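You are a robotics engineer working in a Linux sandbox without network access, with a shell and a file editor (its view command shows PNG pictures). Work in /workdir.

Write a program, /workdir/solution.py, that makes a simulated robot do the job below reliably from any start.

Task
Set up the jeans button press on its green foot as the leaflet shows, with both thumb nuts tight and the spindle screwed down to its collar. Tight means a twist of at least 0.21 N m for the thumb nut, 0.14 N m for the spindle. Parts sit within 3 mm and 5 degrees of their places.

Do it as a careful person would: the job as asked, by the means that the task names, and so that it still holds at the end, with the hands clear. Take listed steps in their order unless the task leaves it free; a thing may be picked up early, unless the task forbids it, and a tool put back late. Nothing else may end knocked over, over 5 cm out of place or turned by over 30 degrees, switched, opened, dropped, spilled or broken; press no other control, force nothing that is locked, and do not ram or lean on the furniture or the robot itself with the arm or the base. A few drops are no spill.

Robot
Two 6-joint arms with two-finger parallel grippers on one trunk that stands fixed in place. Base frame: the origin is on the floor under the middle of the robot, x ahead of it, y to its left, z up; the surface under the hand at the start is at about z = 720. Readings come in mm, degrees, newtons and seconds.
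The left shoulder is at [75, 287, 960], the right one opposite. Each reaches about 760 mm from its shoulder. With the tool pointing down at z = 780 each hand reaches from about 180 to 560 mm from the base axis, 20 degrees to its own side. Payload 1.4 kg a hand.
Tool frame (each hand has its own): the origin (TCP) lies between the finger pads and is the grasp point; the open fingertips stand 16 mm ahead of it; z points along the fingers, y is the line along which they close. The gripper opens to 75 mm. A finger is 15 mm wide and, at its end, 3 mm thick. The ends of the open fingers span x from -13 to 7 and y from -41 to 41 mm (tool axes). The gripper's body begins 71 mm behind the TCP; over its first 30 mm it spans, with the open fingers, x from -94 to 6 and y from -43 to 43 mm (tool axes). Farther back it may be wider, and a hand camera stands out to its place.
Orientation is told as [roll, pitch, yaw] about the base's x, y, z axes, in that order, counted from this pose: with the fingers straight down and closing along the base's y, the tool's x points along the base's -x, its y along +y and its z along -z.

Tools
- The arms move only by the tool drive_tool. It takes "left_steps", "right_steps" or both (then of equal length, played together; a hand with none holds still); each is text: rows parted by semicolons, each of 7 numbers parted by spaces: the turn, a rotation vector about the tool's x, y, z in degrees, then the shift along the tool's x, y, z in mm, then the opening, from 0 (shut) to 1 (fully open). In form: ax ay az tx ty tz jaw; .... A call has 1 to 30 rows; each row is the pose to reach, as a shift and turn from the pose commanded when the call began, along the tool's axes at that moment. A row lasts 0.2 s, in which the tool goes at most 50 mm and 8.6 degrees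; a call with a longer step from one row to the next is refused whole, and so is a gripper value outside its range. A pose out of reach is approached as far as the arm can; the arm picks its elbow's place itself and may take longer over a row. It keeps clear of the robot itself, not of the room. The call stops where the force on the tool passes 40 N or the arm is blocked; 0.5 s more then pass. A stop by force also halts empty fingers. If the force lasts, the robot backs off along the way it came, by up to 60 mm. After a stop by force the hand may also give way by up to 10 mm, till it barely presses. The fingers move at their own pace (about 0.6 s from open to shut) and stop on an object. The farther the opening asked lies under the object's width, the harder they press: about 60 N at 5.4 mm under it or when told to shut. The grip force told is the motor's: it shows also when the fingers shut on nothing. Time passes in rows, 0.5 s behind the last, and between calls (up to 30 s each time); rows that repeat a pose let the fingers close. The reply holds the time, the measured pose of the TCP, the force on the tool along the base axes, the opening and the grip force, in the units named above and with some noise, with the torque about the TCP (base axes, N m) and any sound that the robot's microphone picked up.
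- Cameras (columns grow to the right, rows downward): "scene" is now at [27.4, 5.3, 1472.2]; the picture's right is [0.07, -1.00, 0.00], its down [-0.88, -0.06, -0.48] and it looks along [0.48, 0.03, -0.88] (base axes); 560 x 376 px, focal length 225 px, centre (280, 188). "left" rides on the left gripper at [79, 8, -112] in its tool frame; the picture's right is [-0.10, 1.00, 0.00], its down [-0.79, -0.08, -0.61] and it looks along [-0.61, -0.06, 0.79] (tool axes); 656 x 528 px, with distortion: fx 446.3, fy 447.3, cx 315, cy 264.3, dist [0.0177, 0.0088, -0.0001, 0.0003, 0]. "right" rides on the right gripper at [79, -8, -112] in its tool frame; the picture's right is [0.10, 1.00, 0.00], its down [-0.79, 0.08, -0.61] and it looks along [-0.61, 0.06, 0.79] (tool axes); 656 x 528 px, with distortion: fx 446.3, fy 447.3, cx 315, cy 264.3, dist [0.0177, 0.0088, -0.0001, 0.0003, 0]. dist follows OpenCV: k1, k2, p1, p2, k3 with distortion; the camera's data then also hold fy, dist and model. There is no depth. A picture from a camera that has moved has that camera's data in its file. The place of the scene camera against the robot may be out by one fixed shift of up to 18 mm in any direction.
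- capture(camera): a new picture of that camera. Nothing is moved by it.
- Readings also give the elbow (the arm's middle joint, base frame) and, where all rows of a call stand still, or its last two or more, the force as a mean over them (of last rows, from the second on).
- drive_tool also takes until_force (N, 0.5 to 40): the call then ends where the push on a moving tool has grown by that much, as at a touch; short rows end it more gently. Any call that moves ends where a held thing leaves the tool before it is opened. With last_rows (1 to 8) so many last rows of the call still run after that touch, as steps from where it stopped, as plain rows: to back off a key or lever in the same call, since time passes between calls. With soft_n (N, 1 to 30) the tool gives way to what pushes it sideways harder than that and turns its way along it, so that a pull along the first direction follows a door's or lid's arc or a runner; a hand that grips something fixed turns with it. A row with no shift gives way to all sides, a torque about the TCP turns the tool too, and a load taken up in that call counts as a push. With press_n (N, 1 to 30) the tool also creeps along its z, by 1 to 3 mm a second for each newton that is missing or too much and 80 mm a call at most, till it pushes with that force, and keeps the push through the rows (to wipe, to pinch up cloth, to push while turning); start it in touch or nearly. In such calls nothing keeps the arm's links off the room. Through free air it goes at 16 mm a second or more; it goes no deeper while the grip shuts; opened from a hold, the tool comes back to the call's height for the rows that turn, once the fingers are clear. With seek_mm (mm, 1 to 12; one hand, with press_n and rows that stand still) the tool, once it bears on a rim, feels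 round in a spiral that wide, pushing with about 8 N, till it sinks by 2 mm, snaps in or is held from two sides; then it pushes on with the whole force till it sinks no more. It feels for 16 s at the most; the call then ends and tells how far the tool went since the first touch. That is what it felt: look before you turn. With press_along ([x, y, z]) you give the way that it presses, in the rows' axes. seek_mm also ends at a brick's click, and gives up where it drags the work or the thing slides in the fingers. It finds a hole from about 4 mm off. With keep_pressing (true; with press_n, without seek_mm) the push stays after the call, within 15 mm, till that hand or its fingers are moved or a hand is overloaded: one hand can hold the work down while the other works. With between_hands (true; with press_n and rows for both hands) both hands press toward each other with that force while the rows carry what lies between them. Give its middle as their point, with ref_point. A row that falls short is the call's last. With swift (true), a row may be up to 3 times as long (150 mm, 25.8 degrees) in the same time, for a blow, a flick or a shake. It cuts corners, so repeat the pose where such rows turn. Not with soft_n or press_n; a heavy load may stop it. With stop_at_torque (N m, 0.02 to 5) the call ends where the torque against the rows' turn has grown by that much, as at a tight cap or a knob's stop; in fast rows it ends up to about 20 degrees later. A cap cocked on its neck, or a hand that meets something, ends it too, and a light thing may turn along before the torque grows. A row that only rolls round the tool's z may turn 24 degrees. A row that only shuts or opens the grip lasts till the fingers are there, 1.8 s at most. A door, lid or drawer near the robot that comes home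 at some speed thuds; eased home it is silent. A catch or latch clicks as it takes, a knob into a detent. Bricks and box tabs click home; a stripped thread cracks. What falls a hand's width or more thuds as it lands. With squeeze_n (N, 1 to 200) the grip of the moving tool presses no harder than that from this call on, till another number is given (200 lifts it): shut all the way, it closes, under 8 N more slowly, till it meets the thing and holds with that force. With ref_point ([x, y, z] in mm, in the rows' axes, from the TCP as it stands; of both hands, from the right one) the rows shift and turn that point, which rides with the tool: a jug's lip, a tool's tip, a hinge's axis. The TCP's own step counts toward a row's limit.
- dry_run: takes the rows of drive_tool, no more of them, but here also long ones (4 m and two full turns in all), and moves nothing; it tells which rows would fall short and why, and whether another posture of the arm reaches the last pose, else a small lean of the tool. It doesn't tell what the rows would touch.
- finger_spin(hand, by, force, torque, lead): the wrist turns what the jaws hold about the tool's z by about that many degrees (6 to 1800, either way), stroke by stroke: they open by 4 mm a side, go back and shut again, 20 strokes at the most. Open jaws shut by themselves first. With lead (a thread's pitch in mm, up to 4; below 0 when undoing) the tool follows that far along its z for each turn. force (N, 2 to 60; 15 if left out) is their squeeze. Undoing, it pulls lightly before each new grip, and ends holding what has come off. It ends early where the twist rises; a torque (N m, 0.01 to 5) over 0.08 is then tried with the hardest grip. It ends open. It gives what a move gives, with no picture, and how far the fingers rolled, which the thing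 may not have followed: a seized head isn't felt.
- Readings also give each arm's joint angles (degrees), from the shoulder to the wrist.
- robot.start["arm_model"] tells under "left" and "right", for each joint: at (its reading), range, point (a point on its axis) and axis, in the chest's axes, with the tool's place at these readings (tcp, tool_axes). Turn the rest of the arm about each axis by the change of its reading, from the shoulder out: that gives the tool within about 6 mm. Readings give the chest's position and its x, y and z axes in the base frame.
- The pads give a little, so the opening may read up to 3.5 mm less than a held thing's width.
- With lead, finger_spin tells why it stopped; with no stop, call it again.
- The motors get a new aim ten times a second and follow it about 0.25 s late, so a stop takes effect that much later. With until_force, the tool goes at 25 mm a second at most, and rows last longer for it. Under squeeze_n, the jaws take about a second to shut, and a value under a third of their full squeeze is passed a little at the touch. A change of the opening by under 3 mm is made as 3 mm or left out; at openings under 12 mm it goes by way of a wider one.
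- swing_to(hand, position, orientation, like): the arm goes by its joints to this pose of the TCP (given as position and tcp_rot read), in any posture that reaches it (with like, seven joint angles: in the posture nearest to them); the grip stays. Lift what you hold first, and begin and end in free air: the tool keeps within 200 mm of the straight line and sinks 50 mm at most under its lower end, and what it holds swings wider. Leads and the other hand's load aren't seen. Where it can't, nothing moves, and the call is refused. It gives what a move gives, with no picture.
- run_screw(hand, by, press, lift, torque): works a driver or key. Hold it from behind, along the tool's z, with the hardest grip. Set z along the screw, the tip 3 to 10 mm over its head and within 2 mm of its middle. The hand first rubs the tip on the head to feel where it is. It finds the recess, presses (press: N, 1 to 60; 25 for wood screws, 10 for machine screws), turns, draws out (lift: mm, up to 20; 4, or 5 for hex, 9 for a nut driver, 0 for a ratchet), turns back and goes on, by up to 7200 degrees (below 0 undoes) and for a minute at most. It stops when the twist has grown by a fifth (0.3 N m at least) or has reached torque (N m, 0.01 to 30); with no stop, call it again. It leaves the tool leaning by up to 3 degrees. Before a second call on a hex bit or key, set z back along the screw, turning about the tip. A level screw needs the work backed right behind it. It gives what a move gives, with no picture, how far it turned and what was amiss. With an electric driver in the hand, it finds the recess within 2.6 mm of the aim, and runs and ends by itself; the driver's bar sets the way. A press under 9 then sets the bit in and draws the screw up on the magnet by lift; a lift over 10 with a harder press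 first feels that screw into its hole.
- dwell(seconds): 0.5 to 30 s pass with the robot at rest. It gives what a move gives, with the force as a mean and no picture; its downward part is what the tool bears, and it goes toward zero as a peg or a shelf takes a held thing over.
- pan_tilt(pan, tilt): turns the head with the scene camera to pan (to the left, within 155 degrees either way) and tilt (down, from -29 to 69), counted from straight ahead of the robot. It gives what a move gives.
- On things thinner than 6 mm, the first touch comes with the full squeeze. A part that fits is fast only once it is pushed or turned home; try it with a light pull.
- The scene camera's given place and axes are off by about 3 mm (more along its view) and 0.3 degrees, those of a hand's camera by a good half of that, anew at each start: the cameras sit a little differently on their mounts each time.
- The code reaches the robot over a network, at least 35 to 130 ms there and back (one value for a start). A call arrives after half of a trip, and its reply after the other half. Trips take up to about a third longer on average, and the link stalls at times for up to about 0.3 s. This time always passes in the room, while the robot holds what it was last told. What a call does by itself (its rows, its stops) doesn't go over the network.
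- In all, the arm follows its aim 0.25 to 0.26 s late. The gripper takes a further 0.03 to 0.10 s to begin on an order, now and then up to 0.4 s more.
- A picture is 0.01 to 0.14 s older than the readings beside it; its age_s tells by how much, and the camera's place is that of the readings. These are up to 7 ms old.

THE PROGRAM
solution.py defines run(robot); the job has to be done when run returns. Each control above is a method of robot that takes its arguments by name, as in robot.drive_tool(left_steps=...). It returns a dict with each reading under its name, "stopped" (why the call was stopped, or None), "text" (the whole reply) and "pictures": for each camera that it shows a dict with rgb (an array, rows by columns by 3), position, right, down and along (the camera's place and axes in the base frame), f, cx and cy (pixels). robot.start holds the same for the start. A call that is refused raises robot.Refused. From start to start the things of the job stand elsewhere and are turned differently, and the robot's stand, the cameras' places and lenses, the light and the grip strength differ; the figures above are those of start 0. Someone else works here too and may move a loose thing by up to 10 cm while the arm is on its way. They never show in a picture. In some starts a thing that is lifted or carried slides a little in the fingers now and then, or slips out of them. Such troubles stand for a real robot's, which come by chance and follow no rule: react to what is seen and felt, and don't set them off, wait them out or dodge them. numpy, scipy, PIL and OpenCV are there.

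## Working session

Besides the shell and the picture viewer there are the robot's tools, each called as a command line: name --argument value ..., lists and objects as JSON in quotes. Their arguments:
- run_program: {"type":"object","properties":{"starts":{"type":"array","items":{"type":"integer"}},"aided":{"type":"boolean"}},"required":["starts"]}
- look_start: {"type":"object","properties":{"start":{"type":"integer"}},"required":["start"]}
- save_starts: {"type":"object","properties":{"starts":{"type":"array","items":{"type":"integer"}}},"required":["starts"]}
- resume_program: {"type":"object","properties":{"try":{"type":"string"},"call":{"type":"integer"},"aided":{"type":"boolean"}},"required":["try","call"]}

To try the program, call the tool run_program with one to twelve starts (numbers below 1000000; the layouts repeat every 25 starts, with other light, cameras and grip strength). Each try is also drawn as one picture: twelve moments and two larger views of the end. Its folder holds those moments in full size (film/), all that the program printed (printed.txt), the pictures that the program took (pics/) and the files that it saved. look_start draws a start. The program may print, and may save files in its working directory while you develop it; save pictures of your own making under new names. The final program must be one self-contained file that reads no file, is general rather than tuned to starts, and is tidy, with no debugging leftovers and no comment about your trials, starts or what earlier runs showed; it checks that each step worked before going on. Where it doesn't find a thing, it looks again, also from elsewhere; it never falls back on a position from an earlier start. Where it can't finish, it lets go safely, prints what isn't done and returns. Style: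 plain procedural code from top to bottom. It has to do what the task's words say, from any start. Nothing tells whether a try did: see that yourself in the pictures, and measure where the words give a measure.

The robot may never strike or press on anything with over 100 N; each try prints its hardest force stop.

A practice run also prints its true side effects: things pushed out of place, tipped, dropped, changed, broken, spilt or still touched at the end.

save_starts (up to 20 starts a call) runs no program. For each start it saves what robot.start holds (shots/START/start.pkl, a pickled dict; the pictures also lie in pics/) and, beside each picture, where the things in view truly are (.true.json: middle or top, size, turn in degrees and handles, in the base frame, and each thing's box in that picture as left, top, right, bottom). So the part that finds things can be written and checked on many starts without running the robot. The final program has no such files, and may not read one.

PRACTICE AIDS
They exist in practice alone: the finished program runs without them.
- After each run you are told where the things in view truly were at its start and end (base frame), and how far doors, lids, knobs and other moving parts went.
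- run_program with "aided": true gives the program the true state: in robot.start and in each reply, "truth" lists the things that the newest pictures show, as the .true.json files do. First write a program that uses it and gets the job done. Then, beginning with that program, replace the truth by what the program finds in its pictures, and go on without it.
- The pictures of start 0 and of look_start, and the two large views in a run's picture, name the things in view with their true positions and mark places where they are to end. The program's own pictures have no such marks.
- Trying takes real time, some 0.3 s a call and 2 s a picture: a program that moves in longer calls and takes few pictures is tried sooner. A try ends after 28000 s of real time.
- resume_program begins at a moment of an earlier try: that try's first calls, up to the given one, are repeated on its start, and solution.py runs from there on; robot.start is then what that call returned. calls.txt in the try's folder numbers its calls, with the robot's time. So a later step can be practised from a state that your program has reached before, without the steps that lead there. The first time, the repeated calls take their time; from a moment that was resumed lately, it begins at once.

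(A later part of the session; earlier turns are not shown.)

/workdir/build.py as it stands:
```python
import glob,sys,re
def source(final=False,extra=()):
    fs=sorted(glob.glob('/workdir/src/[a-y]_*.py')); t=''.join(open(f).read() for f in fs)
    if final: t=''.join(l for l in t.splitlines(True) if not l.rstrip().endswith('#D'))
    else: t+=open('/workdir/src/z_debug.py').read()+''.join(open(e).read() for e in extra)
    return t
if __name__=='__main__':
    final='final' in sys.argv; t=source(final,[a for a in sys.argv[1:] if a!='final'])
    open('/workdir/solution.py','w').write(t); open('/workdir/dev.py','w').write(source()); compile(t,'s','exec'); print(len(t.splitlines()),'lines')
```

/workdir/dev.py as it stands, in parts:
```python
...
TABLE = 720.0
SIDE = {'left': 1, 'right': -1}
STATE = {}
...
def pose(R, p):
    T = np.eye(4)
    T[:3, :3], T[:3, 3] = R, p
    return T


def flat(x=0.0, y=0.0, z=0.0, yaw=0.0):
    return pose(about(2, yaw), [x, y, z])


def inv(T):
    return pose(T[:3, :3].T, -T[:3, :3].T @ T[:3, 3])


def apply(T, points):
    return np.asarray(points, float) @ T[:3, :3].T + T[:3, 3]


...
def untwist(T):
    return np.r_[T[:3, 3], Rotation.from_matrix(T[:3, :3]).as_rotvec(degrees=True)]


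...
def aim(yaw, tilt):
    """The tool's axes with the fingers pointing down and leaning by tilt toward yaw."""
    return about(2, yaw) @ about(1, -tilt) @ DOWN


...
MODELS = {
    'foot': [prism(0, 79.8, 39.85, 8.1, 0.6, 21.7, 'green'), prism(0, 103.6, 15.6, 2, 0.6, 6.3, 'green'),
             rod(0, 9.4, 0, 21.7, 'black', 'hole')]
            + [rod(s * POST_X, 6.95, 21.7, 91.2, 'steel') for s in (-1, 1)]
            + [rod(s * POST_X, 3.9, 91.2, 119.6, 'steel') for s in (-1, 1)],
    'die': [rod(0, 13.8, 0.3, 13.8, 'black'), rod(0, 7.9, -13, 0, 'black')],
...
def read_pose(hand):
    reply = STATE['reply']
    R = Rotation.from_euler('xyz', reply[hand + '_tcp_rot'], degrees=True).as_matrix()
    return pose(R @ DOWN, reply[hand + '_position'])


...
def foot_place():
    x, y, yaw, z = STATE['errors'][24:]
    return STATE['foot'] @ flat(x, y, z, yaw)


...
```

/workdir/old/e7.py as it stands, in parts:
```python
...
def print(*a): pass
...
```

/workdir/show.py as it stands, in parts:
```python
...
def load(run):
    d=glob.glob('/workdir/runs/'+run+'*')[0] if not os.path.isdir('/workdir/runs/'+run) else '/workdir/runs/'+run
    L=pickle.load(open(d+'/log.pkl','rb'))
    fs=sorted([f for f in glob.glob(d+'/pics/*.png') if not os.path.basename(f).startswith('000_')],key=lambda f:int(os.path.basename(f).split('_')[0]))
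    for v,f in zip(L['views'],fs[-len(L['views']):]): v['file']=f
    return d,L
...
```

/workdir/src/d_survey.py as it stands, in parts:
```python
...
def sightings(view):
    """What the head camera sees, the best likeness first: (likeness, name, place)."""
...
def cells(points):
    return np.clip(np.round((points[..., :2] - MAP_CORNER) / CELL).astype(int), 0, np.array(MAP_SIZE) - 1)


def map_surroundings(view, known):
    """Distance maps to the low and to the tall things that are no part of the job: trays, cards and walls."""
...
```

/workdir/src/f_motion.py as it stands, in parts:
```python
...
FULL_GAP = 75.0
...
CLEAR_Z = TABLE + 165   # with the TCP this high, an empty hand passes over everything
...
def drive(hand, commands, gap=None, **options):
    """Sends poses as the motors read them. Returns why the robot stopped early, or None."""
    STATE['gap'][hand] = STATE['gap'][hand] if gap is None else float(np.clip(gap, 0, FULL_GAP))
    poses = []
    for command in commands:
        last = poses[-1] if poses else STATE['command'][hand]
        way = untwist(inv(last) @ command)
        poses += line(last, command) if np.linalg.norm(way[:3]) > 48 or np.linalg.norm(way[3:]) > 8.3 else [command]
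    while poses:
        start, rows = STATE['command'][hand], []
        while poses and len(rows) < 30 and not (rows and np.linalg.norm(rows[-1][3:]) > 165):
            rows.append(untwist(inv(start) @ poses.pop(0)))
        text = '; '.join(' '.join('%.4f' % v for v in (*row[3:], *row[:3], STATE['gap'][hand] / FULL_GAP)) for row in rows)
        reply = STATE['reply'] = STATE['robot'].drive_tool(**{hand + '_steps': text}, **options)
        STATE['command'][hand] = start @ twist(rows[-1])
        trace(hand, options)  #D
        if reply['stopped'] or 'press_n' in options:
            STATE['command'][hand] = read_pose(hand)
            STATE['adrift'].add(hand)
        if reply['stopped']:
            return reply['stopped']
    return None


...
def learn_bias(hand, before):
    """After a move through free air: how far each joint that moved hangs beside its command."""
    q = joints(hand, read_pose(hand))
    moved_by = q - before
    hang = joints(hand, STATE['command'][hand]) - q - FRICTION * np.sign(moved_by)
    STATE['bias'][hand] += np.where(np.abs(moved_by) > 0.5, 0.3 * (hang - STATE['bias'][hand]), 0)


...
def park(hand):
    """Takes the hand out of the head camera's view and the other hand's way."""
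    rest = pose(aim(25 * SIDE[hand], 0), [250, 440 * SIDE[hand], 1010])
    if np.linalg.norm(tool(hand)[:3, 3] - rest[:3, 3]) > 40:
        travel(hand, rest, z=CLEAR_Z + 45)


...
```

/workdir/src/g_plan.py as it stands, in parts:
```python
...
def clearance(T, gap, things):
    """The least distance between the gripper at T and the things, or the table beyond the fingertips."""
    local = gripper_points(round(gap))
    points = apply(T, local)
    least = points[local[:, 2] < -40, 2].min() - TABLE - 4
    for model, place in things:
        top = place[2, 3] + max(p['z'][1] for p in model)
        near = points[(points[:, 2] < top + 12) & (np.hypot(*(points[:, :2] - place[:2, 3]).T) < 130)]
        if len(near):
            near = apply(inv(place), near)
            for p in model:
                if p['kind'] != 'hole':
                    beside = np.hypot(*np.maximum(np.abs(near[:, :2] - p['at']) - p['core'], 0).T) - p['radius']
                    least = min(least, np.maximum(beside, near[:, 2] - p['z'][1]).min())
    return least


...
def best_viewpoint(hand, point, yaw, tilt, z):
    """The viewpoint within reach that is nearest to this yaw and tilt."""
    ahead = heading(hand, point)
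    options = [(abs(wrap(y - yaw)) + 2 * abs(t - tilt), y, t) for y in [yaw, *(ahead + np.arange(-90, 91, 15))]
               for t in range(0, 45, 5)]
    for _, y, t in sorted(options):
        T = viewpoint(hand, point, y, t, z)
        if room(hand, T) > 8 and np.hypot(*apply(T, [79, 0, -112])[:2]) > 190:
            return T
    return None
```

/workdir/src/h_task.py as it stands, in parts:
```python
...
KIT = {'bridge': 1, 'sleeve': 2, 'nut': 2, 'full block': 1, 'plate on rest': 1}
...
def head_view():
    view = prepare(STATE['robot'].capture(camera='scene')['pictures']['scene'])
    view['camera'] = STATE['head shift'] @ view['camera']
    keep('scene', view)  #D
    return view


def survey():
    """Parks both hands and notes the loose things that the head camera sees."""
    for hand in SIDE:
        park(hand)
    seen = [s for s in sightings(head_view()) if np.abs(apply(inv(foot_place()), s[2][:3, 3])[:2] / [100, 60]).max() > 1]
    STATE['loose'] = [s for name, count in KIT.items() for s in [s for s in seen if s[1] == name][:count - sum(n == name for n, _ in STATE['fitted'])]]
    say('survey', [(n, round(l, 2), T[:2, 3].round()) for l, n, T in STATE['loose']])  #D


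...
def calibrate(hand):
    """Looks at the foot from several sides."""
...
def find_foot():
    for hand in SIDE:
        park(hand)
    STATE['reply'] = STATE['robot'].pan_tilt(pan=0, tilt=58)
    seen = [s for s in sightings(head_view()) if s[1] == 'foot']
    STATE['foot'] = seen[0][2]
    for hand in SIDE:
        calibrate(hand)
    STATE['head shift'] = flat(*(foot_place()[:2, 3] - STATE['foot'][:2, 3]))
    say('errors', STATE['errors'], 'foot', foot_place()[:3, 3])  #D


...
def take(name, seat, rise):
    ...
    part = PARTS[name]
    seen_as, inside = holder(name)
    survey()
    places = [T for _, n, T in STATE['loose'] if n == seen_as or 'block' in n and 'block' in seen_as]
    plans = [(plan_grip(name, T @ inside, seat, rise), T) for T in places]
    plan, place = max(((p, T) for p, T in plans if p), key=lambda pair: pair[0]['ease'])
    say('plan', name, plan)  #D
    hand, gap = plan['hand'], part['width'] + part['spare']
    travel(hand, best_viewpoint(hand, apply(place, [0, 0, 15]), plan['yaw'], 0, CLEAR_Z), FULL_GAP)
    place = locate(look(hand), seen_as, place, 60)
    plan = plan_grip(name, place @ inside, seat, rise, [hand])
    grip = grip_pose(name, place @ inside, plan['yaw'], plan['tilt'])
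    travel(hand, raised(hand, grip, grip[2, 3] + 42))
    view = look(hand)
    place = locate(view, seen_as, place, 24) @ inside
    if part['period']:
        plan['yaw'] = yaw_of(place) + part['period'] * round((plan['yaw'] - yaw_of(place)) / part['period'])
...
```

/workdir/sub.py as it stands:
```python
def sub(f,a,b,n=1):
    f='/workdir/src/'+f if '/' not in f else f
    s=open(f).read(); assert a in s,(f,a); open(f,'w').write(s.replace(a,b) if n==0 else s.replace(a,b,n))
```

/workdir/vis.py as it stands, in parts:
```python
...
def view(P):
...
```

View /workdir/start0/pics/000_scene.png

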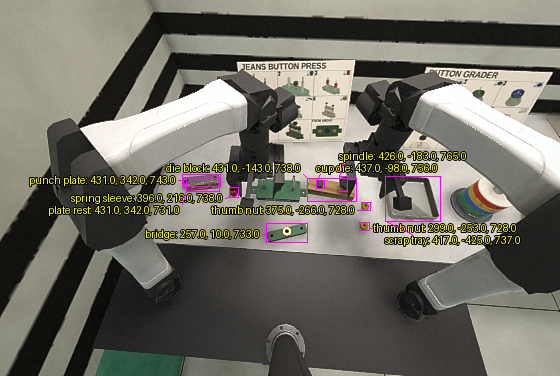

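```bash
cd /workdir; ls runs/013_start0 runs/013_start0/film; cat runs/013_start0/printed.txt | tail -60
```

```text
runs/013_start0:
calls.txt
film
film.png
log.pkl
pics
printed.txt
solution.py

runs/013_start0/film:
00_0s.png
01_15s.png
02_28s.png
03_48s.png
04_69s.png
05_77s.png
06_94s.png
07_108s.png
08_121s.png
09_146s.png
10_165s.png
11_184s.png
[49 83]   locate full block 0.89 0.71 290 [ 420.4 -139.   719.3] [-0.5  1.6 -0.7  0.1  0.  -0.2]
[52 87]   locate full block 0.88 0.71 179 [ 419.7 -138.3  719.3] [-0.6 -0.8  0.   0.1  0.1 -0. ]
[55 91]     settled 1 [-1.1 -0.4  0. ] 0.34
[56 92]   gripped 27.0 27.8 [ 0.7  0.4  0.2 -0.   0.1 -0.1]
[59 95]   in hand die 0.83 67 [-0.8 -0.4 -0.8  0.1  0.4 -0. ] y 0.4
[62 100]   in hand die 0.38 31 [ 0.1  0.1  0.  -0.  -0.  -0. ] y 0.3
[62 100]   press 0.8 203 [ 1.2  1.6 -0.2  0.1 -0.   0.2]
[63 102]     settled 1 [ 0.6 -0.1  0.8] 0.24
[65 103]   in hand die 0.22 18 [-0.2 -0.   0.  -0.   0.   0. ] y 0.4
[65 103]   press 0.78 183 [ 1.3  1.7 -0.1  0.1 -0.   0.1]
[65 103]     settled 0 [ 0.4 -0.1  0.7] 0.18
[66 104]   lowered, left 15.0 [-0.1 -0.9] [0.7, -0.4, -0.6] stopped in row 2 (right hand): the force on the tool changed
[67 108]   seek [  0.1  -0.3 -15.4] 
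[68 110]   lowered, left -0.4 [ 0.3 -1.6] [0.7, -0.6, 0.8] stopped in row 1 (right hand): the force on the tool changed
[69 111]   lowered, left 2.6 [ 0.  -0.7] [0.4, 1.2, 0.1] stopped in row 1 (right hand): the force on the tool changed
[77 121] survey [('bridge', 0.81, array([243.,  14.])), ('sleeve', 0.9, array([532., 155.])), ('sleeve', 0.88, array([385., 222.])), ('nut', 0.9, array([ 289., -249.])), ('nut', 0.89, array([ 365., -264.])), ('full block', 0.88, array([ 419., -140.])), ('plate on rest', 0.91, array([417., 346.]))]
[77 121] plan sleeve {'ease': 0.87, 'hand': 'left', 'tilt': 30, 'yaw': 340.0, 'seat_yaw': 320.76}
[80 127]   locate sleeve 0.89 0.88 135 [529.  156.2 719. ] [-2.6  0.7 -1.   0.  -0.1 -0. ]
[83 132]   locate sleeve 0.91 0.76 99 [528.  157.5 718.9] [-0.9  1.3 -0.1 -0.  -0.1  0. ]
[86 135]     settled 1 [-0.2  0.7  0.6] 0.28
[87 137]   gripped 25.2 12.3 [-0.2  1.  -0.1 -0.3 -0.  -0.1]
[90 140]   in hand sleeve 0.8 92 [ 0.5  1.8 -0.9  0.1 -0.4 -0. ] y 0.7
[93 144]   in hand sleeve 0.79 91 [ 0.  -0.1 -0.1 -0.1  0.  -0. ] y 0.6
[93 144]   press 0.73 80 [ 0.1 -0.5 -0.1 -0.   0.   0. ]
[97 148]     settled 4 [-1.  -0.4 -0.3] 0.38
[99 149]   in hand sleeve 0.77 89 [ 0.  -0.  -0.  -0.1 -0.  -0. ] y 0.6
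[99 149]   press 0.83 93 [-0.7  0.1 -0.2 -0.   0.   0. ]
[99 149]     settled 0 [ 0.3 -0.4  0.5] 0.35
[100 151]   lowered, left 2.7 [-0.5 -1.2] [2.3, -2.6, 1.0] 
[101 152]     settled 1 [0.4 0.5 0.6] 0.58
[102 154]   lowered, left 56.8 [ 2.9 -0.6] [1.9, -3.1, 0.1] stopped in row 9 (left hand): the force on the tool changed 
[103 165]   seek [ -0.7  -0.4 -15.1] 
[104 167]   lowered, left 38.0 [4.1 2. ] [0.0, 0.0, 1.0] stopped in row 2 (left hand): the force on the tool changed 
[105 173]   seek [ -1.   -1.4 -40.1] 
[106 174]   lowered, left 0.1 [ 2.  -0.4] [-2.6, 2.7, 3.2] 
Traceback (most recent call last):
  File "solution.py", line 1169, in g
    try: f(Spy(robot))
         ~^^^^^^^^^^^^
  File "solution.py", line 1131, in run
    put_on('sleeve', flat(x, 0, FOOT_TOP), (104, 74))
    ~~~~~~^^^^^^^^^^^^^^^^^^^^^^^^^^^^^^^^^^^^^^^^^^^
  File "solution.py", line 1094, in put_on
    plan = take(name, foot_place() @ seat, rises[0])
  File "solution.py", line 1017, in take
    survey()
    ~~~~~~^^
  File "solution.py", line 931, in survey
    park(hand)
    ~~~~^^^^^^
  File "solution.py", line 762, in park
    travel(hand, rest, z=CLEAR_Z + 45)
    ~~~~~~^^^^^^^^^^^^^^^^^^^^^^^^^^^^
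  File "solution.py", line 755, in travel
    glide(hand, path, gap)
    ~~~~~^^^^^^^^^^^^^^^^^
  File "solution.py", line 695, in glide
    raise Trouble('the %s hand was stopped: %s' % (hand, stopped))
<run_path>.Trouble: the left hand was stopped: stopped in row 15 (left hand): the arm was blocked; the commanded pose is now the measured one
```

```bash
cd /workdir; cat > e1.py <<'EOF'
from sub import sub
sub('f_motion.py',"rest = pose(aim(25 * SIDE[hand], 0), [250, 440 * SIDE[hand], 1010])","rest = pose(aim(0, 25), [290, 340 * SIDE[hand], 1090])")
sub('f_motion.py',"""        if reply['stopped'] or 'press_n' in options:
""","""        behind = untwist(inv(read_pose(hand)) @ STATE['command'][hand])
        if reply['stopped'] or 'press_n' in options or np.linalg.norm(behind / np.repeat([24, 6], 3)) > 1:
""")
sub('f_motion.py',"""    STATE['bias'][hand] += np.where(np.abs(moved_by) > 0.5, 0.3 * (hang - STATE['bias'][hand]), 0)
""","""    STATE['bias'][hand] += np.where(np.abs(moved_by) > 0.5, 0.3 * np.clip(hang - STATE['bias'][hand], -1.5, 1.5), 0)
""")
sub('g_plan.py',"""    least = points[local[:, 2] < -40, 2].min() - TABLE - 4
""","""    low, tall = (distances[tuple(cells(points).T)] for distances in STATE['surroundings'])
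    least = min(points[local[:, 2] < -40, 2].min() - TABLE - 4, np.maximum(low, points[:, 2] - TABLE - 45).min(), tall.min() - 8)
""")
sub('g_plan.py',"""np.hypot(*apply(T, [79, 0, -112])[:2]) > 190:""","""np.hypot(*apply(T, [79, 0, -112])[:2]) > 190 and clearance(T, FULL_GAP, []) > 12:""")
sub('h_task.py',"""    seen = [s for s in sightings(head_view()) if s[1] == 'foot']
    STATE['foot'] = seen[0][2]
    for hand in SIDE:
        calibrate(hand)
    STATE['head shift'] = flat(*(foot_place()[:2, 3] - STATE['foot'][:2, 3]))
""","""    view = head_view()
    seen = sightings(view)
    STATE['foot'] = [place for _, name, place in seen if name == 'foot'][0]
    kit = [(MODELS['foot'], STATE['foot'])] + [(MODELS[name], place) for _, name, place in best_kit(seen)]
    STATE['surroundings'] = map_surroundings(view, kit)
    for hand in SIDE:
        calibrate(hand)
    STATE['head shift'] = flat(*(foot_place()[:2, 3] - STATE['foot'][:2, 3]))
    view['camera'] = STATE['head shift'] @ view['camera']
    STATE['surroundings'] = map_surroundings(view, [(model, STATE['head shift'] @ place) for model, place in kit])
""")
sub('h_task.py',"""def survey():
""","""def best_kit(seen):
    \"\"\"The likeliest sightings of the parts that are not yet on the press.\"\"\"
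    seen = [s for s in seen if np.abs(apply(inv(foot_place()), s[2][:3, 3])[:2] / [100, 60]).max() > 1]
    fitted = [name for name, _ in STATE['fitted']]
    return [s for name, count in KIT.items() for s in [s for s in seen if s[1] == name][:count - fitted.count(name)]]


def survey():
""")
sub('h_task.py',"""    seen = [s for s in sightings(head_view()) if np.abs(apply(inv(foot_place()), s[2][:3, 3])[:2] / [100, 60]).max() > 1]
    STATE['loose'] = [s for name, count in KIT.items() for s in [s for s in seen if s[1] == name][:count - sum(n == name for n, _ in STATE['fitted'])]]
""","""    STATE['loose'] = best_kit(sightings(head_view()))
""")
sub('h_task.py',"best_viewpoint(hand, apply(place, [0, 0, 15]), plan['yaw'], 0, CLEAR_Z)","best_viewpoint(hand, apply(place, [0, 0, 15]), plan['yaw'], 5, CLEAR_Z)")
EOF
python3 e1.py; python3 build.py
```

```text
1212 lines
```

run_program --starts '[0]' --aided true

```text
start 0: the program ran to its end; ended at 393 s after 241 calls; force stops 0; side effects: none; picture: runs/014_start0/film.png
truly, at the start (base frame, mm): cup die middle [437.0, -98.0, 756.0], turned -97.0 degrees; punch plate middle [431.0, 342.0, 743.0], turned -79.0 degrees; bridge middle [257.0, 10.0, 733.0], turned 108.0 degrees; spring sleeve middle [541.0, 149.0, 738.0], turned 28.0 degrees; spring sleeve middle [396.0, 216.0, 738.0], turned -64.0 degrees; thumb nut middle [375.0, -266.0, 728.0], turned -21.0 degrees; thumb nut middle [299.0, -253.0, 728.0], turned 111.0 degrees; spindle middle [426.0, -183.0, 765.0], turned -97.0 degrees; die block middle [431.0, -143.0, 738.0], turned -97.0 degrees; scrap tray middle [417.0, -425.0, 737.0], turned -90.0 degrees; plate rest middle [431.0, 342.0, 731.0], turned -79.0 degrees
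truly, at the end (base frame, mm): punch plate middle [417.0, 50.0, 781.0], turned 90.0 degrees; bridge middle [416.0, 50.0, 825.0], turned 90.0 degrees; thumb nut middle [375.0, -266.0, 728.0], turned -21.0 degrees; thumb nut middle [299.0, -253.0, 728.0], turned 111.0 degrees; spindle middle [425.0, -183.0, 765.0], turned -96.0 degrees; plate rest middle [430.0, 341.0, 731.0], turned -79.0 degrees; scrap tray middle [417.0, -425.0, 737.0], turned -90.0 degrees; clamp nut middle [407.0, -650.0, 869.0], turned -90.0 degrees; grader lid middle [407.0, -650.0, 844.0], turned -90.0 degrees; die block middle [429.0, -144.0, 738.0], turned -96.0 degrees; red sieve middle [407.0, -650.0, 822.0], turned -90.0 degrees; cracked sieve middle [407.0, -650.0, 801.0], turned -90.0 degrees
5 272]   in hand plate 0.86 134 [-0.6 -0.3 -1.8 -0.1  1.4 -0.6] y 0.7
[175 272]   press 1.0 42 [-1.1  0.3  0.8 -0.   0.  -0. ]
[178 275]     settled 3 [-0.1  0.1  1.3] 0.1
[180 276]   in hand plate 0.83 130 [ 0.  -0.1 -0.  -0.2  0.1 -0. ] y 0.6
[180 276]   press 1.0 41 [-0.4 -1.   0.5  0.   0.   0.1]
[184 280]     settled 4 [-0.9 -2.   1.5] 0.3
[185 282]   lowered, left 3.7 [ 0.2 -0.3] [-0.1, 0.5, -1.4] 
[189 285]     settled 4 [-2.2 -0.  -1.5] 0.57
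[190 287]   lowered, left 32.5 [-0.6 -2.2] [0.7, -1.2, -1.9] stopped in row 7 (left hand): the force on the tool changed 
[191 305]   seek [-0.2 -0.2 -1.3] 
[192 306]   lowered, left 32.1 [-0.  -1.5] [2.0, -3.1, 2.4] stopped in row 1 (left hand): the force on the tool changed 
[193 323]   seek [-0.2 -0.3 -1.2] 
[194 324]   lowered, left 35.2 [ 0.1 -1.2] [3.1, -2.0, 3.1] stopped in row 2 (left hand): the force on the tool changed 
[202 333] survey [('bridge', 0.81, array([243.,  17.])), ('nut', 0.89, array([ 289., -252.])), ('nut', 0.88, array([ 364., -264.])), ('full block', 0.89, array([ 418., -138.])), ('plate on rest', 0.74, array([423., 348.]))]
[202 333] plan bridge {'ease': 0.89, 'hand': 'left', 'tilt': 15, 'yaw': 288.0, 'seat_yaw': 270.85}
[205 339]   locate bridge 0.84 0.64 205 [246.3  10.4 723. ] [-7.2 -1.1  3.   0.   0.1  0.8]
[208 342]   locate bridge 0.86 0.64 157 [245.6  12.2 723.4] [1.9 0.2 0.4 0.  0.1 0.2]
[211 345]     settled 1 [ 1.   0.5 -0.7] 0.19
[212 347]   gripped 31.8 60.1 [ 0.2  1.4  0.7 -0.3 -0.   0.1]
[215 349]   in hand bridge 0.43 103 [-1.9 -1.7 -2.3 -0.   0.8  0.4] y 0.2
[220 355]   in hand bridge 0.4 95 [-0.1  0.1 -0.9 -0.2  1.  -0.3] y 0.1
[220 355]   press 1.0 41 [-0.5 -0.4  0.5 -0.   0.   0.1]
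[223 358]     settled 3 [ 0.1  0.6 -1.5] 0.23
[225 359]   in hand bridge 0.48 113 [0.2 0.1 0.3 0.3 1.  0.4] y 0.0
[225 359]   press 1.0 40 [-1.  -0.6  0.8 -0.   0.  -0. ]
[229 362]     settled 4 [ 0.1 -1.1  5.5] 0.72
[230 363]   lowered, left 31.8 [-2.5  2. ] [4.0, -2.4, -1.5] stopped in row 2 (left hand): the force on the tool changed 
[231 381]   seek [ 1.6  1.4 -6.7] 
[232 382]   lowered, left -1.0 [0.4 1.8] [-0.8, 0.0, -0.4] stopped in row 5 (left hand): the force on the tool changed 
[233 384]   lowered, left 2.0 [-0.6  2. ] [-2.4, 2.7, -1.5] stopped in row 1 (left hand): the force on the tool changed 
[241 393] survey [('nut', 0.88, array([ 289., -252.])), ('nut', 0.88, array([ 364., -264.])), ('full block', 0.88, array([ 418., -140.])), ('plate on rest', 0.73, array([419., 348.]))]
```

```bash
cd /workdir; cat runs/014_start0/printed.txt | sed -n '20,200p' | cut -c1-200
```

```text
[58 87]   in hand die 0.83 68 [ 0.   0.2 -0.7  0.4  0.1  0. ] y 0.4
[61 93]   in hand die 0.37 30 [ 0.1  0.2  0.   0.  -0.1 -0. ] y 0.2
[61 93]   press 0.81 214 [ 0.3  1.3 -0.3  0.1 -0.   0.2]
[65 96]     settled 4 [-0.7  0.9 -0.8] 0.12
[67 97]   in hand die 0.22 18 [-0.2 -0.1 -0.   0.   0.  -0. ] y 0.4
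[67 97]   press 0.78 175 [ 0.3  1.1  0.8  0.1 -0.   0.1]
[69 99]     settled 2 [ 0.6  0.1 -0.2] 0.16
[70 100]   lowered, left 16.0 [0.8 0.4] [5.9, 5.7, -1.2] stopped in row 1 (right hand): the force on the tool changed
[71 119]   seek [-0.3  2.2 -7. ] 
[72 120]   lowered, left 8.3 [2.5 4.9] [-2.2, -2.1, 13.5] 
[73 121]   lowered, left 10.7 [2.8 4.4] [-1.0, -1.5, 17.9] 
[81 131] survey [('bridge', 0.8, array([243.,  14.])), ('sleeve', 0.9, array([536., 156.])), ('sleeve', 0.87, array([389., 223.])), ('nut', 0.88, array([ 289., -252.])), ('nut', 0.88, array([ 364., -2
[81 131] plan sleeve {'ease': 0.87, 'hand': 'left', 'tilt': 30, 'yaw': 340.0, 'seat_yaw': 320.85}
[84 138]   locate sleeve 0.88 0.89 135 [528.8 156.  718.5] [-7.6  0.  -1.5  0.1 -0.1 -0. ]
[87 143]   locate sleeve 0.92 0.8 122 [527.2 155.  718.3] [-1.6 -1.  -0.2 -0.1 -0.2  0. ]
[89 145]     settled 0 [-0.5 -1.2  2.6] 0.34
[90 148]   gripped 25.2 11.9 [-1.2 -2.1 -1.9  0.3 -0.5 -0.2]
[93 150]   in hand sleeve 0.79 93 [-0.7 -1.5 -0.6 -0.2 -0.3  0. ] y 0.8
[96 154]   in hand sleeve 0.77 90 [ 0.1 -0.1 -0.1 -0.  -0.  -0. ] y 0.7
[96 154]   press 0.78 89 [-0.4 -0.2 -0.4 -0.   0.   0. ]
[100 158]     settled 4 [ 0.3  1.1 -0.7] 0.28
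[102 159]   in hand sleeve 0.79 92 [ 0. -0. -0. -0. -0. -0.] y 0.7
[102 159]   press 0.88 98 [-0.4 -0.4  0.3 -0.   0.1  0. ]
[103 160]     settled 1 [-0.7 -0.  -1.1] 0.18
[104 163]   lowered, left -2.2 [0.5 1.9] [0.0, -1.5, 2.9] 
[108 166]     settled 4 [-1.3  1.4 -1.8] 0.52
[109 171]   lowered, left -1.0 [1. 2.] [-1.0, -1.4, 1.1] 
[110 172]   lowered, left 1.1 [1.1 1.7] [0.9, -1.4, 5.3] 
[116 179] survey [('bridge', 0.81, array([243.,  14.])), ('sleeve', 0.87, array([389., 223.])), ('nut', 0.89, array([ 289., -252.])), ('nut', 0.88, array([ 364., -265.])), ('full block', 0.88, array([
[116 179] plan sleeve {'ease': 0.87, 'hand': 'left', 'tilt': 30, 'yaw': 350.0, 'seat_yaw': 330.85}
[119 184]   locate sleeve 0.89 0.86 131 [382.5 220.6 718.8] [-6.1 -2.  -1.2  0.1 -0.1 -0. ]
[122 188]   locate sleeve 0.92 0.81 123 [381.4 220.7 718.7] [-1.2  0.  -0.1  0.  -0.2  0. ]
[127 193]     settled 3 [0.7 0.5 0.7] 0.26
[128 196]   gripped 25.7 9.7 [ 2.4  1.2 -0.4  0.3  0.5  0. ]
[131 198]   in hand sleeve 0.26 29 [ 0.1  1.9 -0.8 -0.1 -0.1  0. ] y 0.9
[134 202]   in hand sleeve 0.29 32 [ 0.   0.  -0.2 -0.   0.   0. ] y 0.9
[134 202]   press 0.76 228 [-0.5  0.8 -0.7  0.   0.  -0. ]
[137 204]     settled 3 [ 0.4  0.5 -0.6] 0.11
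[139 206]   in hand sleeve 0.28 31 [ 0.  -0.  -0.1  0.   0.  -0. ] y 0.9
[139 206]   press 0.84 256 [ 0.1 -0.1 -0.6  0.   0.   0.1]
[139 206]     settled 0 [-0.4 -0.4 -0.6] 0.03
[140 208]   lowered, left -1.1 [0.2 3. ] [0.1, -1.5, 2.0] 
[144 212]     settled 4 [-0.1  0.4  0.3] 0.31
[145 217]   lowered, left 9.0 [0.3 2.1] [-0.4, 0.5, 0.0] stopped in row 19 (left hand): the force on the tool changed
[146 234]   seek [ 1.3 -1.  -7.9] 
[147 235]   lowered, left 0.9 [ 1. -1.] [-5.5, 5.3, 10.7] 
[148 236]   lowered, left 3.6 [ 1.1 -1.2] [-6.5, 4.5, 13.4] 
[156 245] survey [('bridge', 0.81, array([243.,  14.])), ('nut', 0.89, array([ 289., -252.])), ('nut', 0.88, array([ 364., -264.])), ('full block', 0.89, array([ 418., -138.])), ('plate on rest', 0.92
[156 245] plan plate {'ease': 0.77, 'hand': 'left', 'tilt': 15, 'yaw': 99.0, 'seat_yaw': 270.85}
[159 252]   locate plate on rest 0.79 0.74 300 [413.2 347.4 721.7] [ 2.5  3.4  1.7 -0.  -0.1  2.2]
[162 255]   locate plate on rest 0.83 0.53 153 [412.9 347.9 721.7] [ 0.5  0.2  0.   0.1 -0.3  0.2]
[165 258]     settled 1 [-0.8 -1.1 -0.9] 0.25
[166 259]   gripped 31.6 60.9 [ 1.7  0.1  0.9  0.3 -0.1  0.2]
[169 262]   in hand plate 0.56 88 [-0.   1.  -1.5 -0.1 -2.4  0.3] y 1.0
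[175 272]   in hand plate 0.86 134 [-0.6 -0.3 -1.8 -0.1  1.4 -0.6] y 0.7
[175 272]   press 1.0 42 [-1.1  0.3  0.8 -0.   0.  -0. ]
[178 275]     settled 3 [-0.1  0.1  1.3] 0.1
[180 276]   in hand plate 0.83 130 [ 0.  -0.1 -0.  -0.2  0.1 -0. ] y 0.6
[180 276]   press 1.0 41 [-0.4 -1.   0.5  0.   0.   0.1]
[184 280]     settled 4 [-0.9 -2.   1.5] 0.3
[185 282]   lowered, left 3.7 [ 0.2 -0.3] [-0.1, 0.5, -1.4] 
[189 285]     settled 4 [-2.2 -0.  -1.5] 0.57
[190 287]   lowered, left 32.5 [-0.6 -2.2] [0.7, -1.2, -1.9] stopped in row 7 (left hand): the force on the tool changed 
[191 305]   seek [-0.2 -0.2 -1.3] 
[192 306]   lowered, left 32.1 [-0.  -1.5] [2.0, -3.1, 2.4] stopped in row 1 (left hand): the force on the tool changed 
[193 323]   seek [-0.2 -0.3 -1.2] 
[194 324]   lowered, left 35.2 [ 0.1 -1.2] [3.1, -2.0, 3.1] stopped in row 2 (left hand): the force on the tool changed 
[202 333] survey [('bridge', 0.81, array([243.,  17.])), ('nut', 0.89, array([ 289., -252.])), ('nut', 0.88, array([ 364., -264.])), ('full block', 0.89, array([ 418., -138.])), ('plate on rest', 0.74
[202 333] plan bridge {'ease': 0.89, 'hand': 'left', 'tilt': 15, 'yaw': 288.0, 'seat_yaw': 270.85}
[205 339]   locate bridge 0.84 0.64 205 [246.3  10.4 723. ] [-7.2 -1.1  3.   0.   0.1  0.8]
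[208 342]   locate bridge 0.86 0.64 157 [245.6  12.2 723.4] [1.9 0.2 0.4 0.  0.1 0.2]
[211 345]     settled 1 [ 1.   0.5 -0.7] 0.19
[212 347]   gripped 31.8 60.1 [ 0.2  1.4  0.7 -0.3 -0.   0.1]
[215 349]   in hand bridge 0.43 103 [-1.9 -1.7 -2.3 -0.   0.8  0.4] y 0.2
[220 355]   in hand bridge 0.4 95 [-0.1  0.1 -0.9 -0.2  1.  -0.3] y 0.1
[220 355]   press 1.0 41 [-0.5 -0.4  0.5 -0.   0.   0.1]
[223 358]     settled 3 [ 0.1  0.6 -1.5] 0.23
[225 359]   in hand bridge 0.48 113 [0.2 0.1 0.3 0.3 1.  0.4] y 0.0
[225 359]   press 1.0 40 [-1.  -0.6  0.8 -0.   0.  -0. ]
[229 362]     settled 4 [ 0.1 -1.1  5.5] 0.72
[230 363]   lowered, left 31.8 [-2.5  2. ] [4.0, -2.4, -1.5] stopped in row 2 (left hand): the force on the tool changed 
[231 381]   seek [ 1.6  1.4 -6.7] 
[232 382]   lowered, left -1.0 [0.4 1.8] [-0.8, 0.0, -0.4] stopped in row 5 (left hand): the force on the tool changed 
[233 384]   lowered, left 2.0 [-0.6  2. ] [-2.4, 2.7, -1.5] stopped in row 1 (left hand): the force on the tool changed 
[241 393] survey [('nut', 0.88, array([ 289., -252.])), ('nut', 0.88, array([ 364., -264.])), ('full block', 0.88, array([ 418., -140.])), ('plate on rest', 0.73, array([419., 348.]))]
```

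View /workdir/runs/014_start0/film.png

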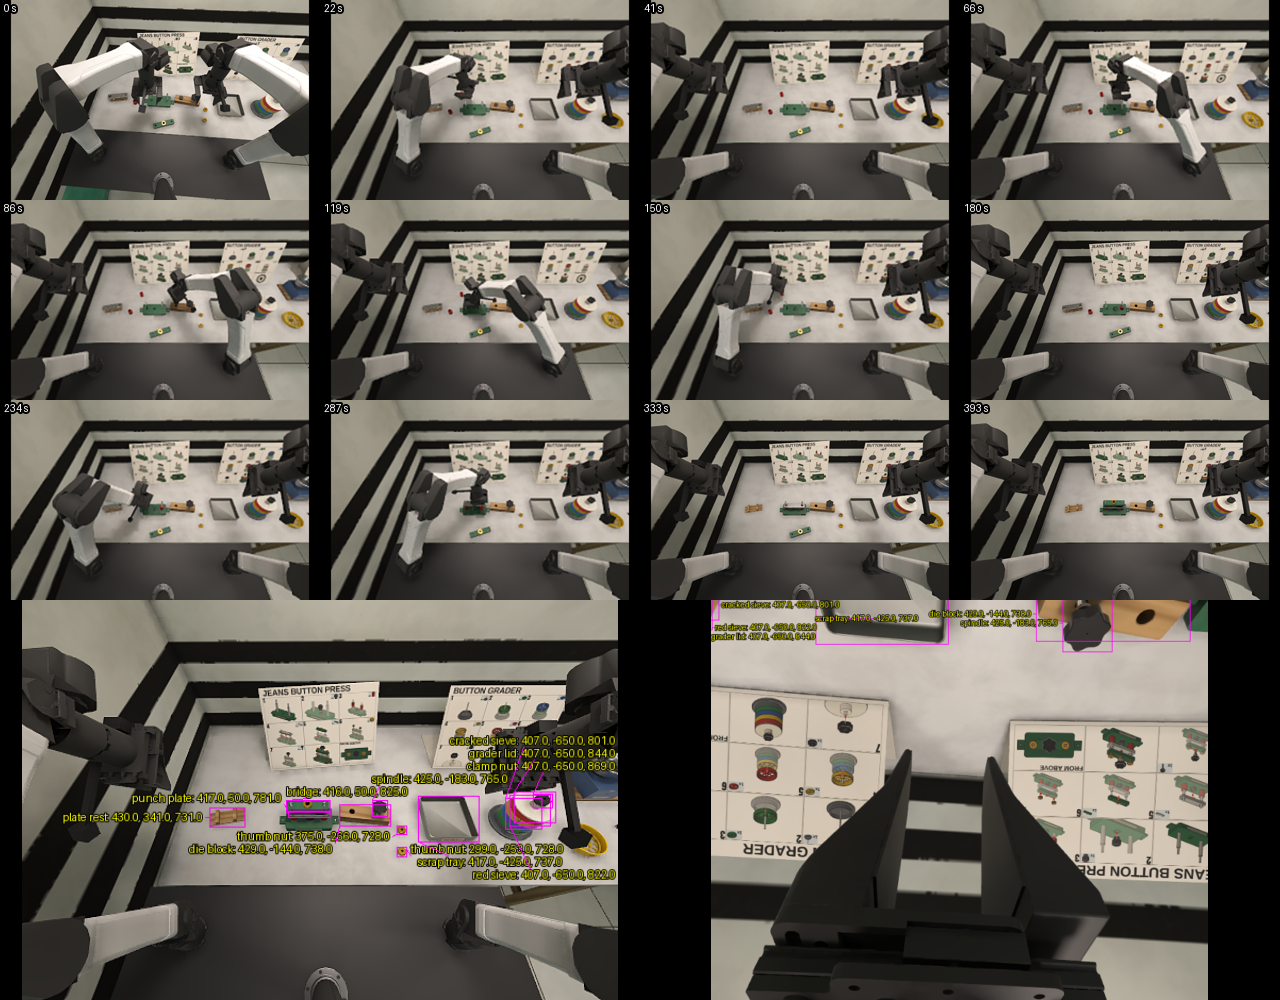

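```bash
cd /workdir; python3 show.py 014 61 67 77 131 139 152; cat runs/014_start0/calls.txt | sed -n '68,78p' | cut -c1-250; python3 - <<'EOF'
from show import *
d,L=load('014')
for t in L['trace']:
    if 69<=t['call']<=76 or 185<=t['call']<=197 or 229<=t['call']<=236: print(t['call'],t['tool'][:3,3],t['F'],t['T'],t['gap'],t['text'][:300].replace('\n',' '), t['stopped'])
EOF
```

```text
68 98.3 s drive_tool
69 99.1 s drive_tool
70 100.2 s drive_tool
71 118.6 s drive_tool
72 120.0 s drive_tool
73 121.3 s drive_tool
74 122.6 s drive_tool
75 123.8 s drive_tool
76 124.9 s dwell
77 125.1 s capture
78 127.0 s drive_tool
69 [405.7  52.6 779.2] [-0.8, -0.9, -3.0] [-0.09, -0.07, -0.06] 27.0  None
70 [405.9  53.  778.5] [5.9, 5.7, -1.2] [-0.05, 0.12, -0.03] 27.0  stopped in row 1 (right hand): the force on the tool changed by as much as was asked; the commanded pose now lies on the row's line, as far along as the tool got
71 [405.5  55.2 771.5] [-3.3, -4.4, 10.0] [0.12, 0.04, 0.07] 26.9  None
72 [407.5  57.4 770.8] [-2.2, -2.1, 13.5] [0.11, 0.15, 0.05] 26.9  None
73 [407.8  57.  770.1] [-1.0, -1.5, 17.9] [-0.02, 0.25, 0.06] 26.9  None
74 [405.3  52.8 758.1] [0.9, 0.7, 15.2] [0.06, 0.1, 0.0] 33.2  None
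75 [404.   51.5 759.5] [-2.7, -1.9, 3.4] [0.13, -0.01, 0.0] 33.0  None
185 [406.1  55.7 838.8] [-0.1, 0.5, -1.4] [0.01, 0.07, 0.01] 31.6  None
186 [403.3  57.1 830.1] [1.1, -1.0, -4.2] [-0.02, 0.02, 0.0] 31.6  None
187 [407.1  55.6 836.6] [-1.6, 1.1, -6.7] [-0.1, -0.07, -0.01] 31.6  None
188 [406.6  53.4 836.8] [5.3, -4.4, -4.1] [-0.02, 0.02, -0.01] 31.6  None
189 [403.9  56.  833.6] [0.2, -1.1, -6.1] [-0.01, -0.15, 0.05] 31.6  None
190 [405.3  53.8 829.6] [0.7, -1.2, -1.9] [0.04, -0.04, 0.01] 31.6  stopped in row 7 (left hand): the force on the tool changed by as much as was asked; the commanded pose now lies on the row's line, as far along as the tool got
191 [405.1  53.6 828.3] [5.7, -4.5, 7.0] [0.34, 0.2, -0.05] 31.6  None
192 [405.9  54.4 829.2] [2.0, -3.1, 2.4] [0.05, 0.09, -0.01] 31.6  stopped in row 1 (left hand): the force on the tool changed by as much as was asked; the commanded pose now lies on the row's line, as far along as the tool got
193 [405.8  54.1 828. ] [2.9, -1.7, 8.6] [0.2, 0.23, -0.17] 31.6  None
194 [406.1  54.7 829.2] [3.1, -2.0, 3.1] [-0.12, 0.05, -0.01] 31.6  stopped in row 2 (left hand): the force on the tool changed by as much as was asked; the commanded pose now lies on the row's line, as far along as the tool got
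195 [406.1  53.9 829.1] [2.5, -0.8, 1.0] [0.03, 0.04, -0.02] 36.7  None
196 [401.   59.4 842.1] [-0.7, -0.5, -2.6] [-0.03, -0.06, 0.0] 36.7  None
229 [405.9  55.  872.1] [-3.8, 4.4, -5.8] [-0.01, -0.03, 0.0] 31.8  None
230 [403.6  58.1 866.4] [4.0, -2.4, -1.5] [-0.05, 0.03, -0.01] 31.8  stopped in row 2 (left hand): the force on the tool changed by as much as was asked; the commanded pose now lies on the row's line, as far along as the tool got
231 [405.2  59.5 859.7] [0.0, 0.0, 6.3] [-0.38, 0.02, 0.0] 31.8  None
232 [406.4  57.9 833.5] [-0.8, 0.0, -0.4] [-0.02, 0.01, -0.02] 32.0  stopped in row 5 (left hand): the force on the tool changed by as much as was asked; the commanded pose now lies on the row's line, as far along as the tool got
233 [405.5  58.1 833.5] [-2.4, 2.7, -1.5] [0.11, -0.07, -0.04] 32.0  stopped in row 1 (left hand): the force on the tool changed by as much as was asked; the commanded pose now lies on the row's line, as far along as the tool got
234 [405.8  58.  834. ] [-1.9, 2.0, 0.4] [0.0, -0.01, -0.02] 36.9  None
235 [404.   58.9 850.3] [-1.4, 1.3, -1.8] [-0.05, -0.02, 0.01] 36.9  None
```

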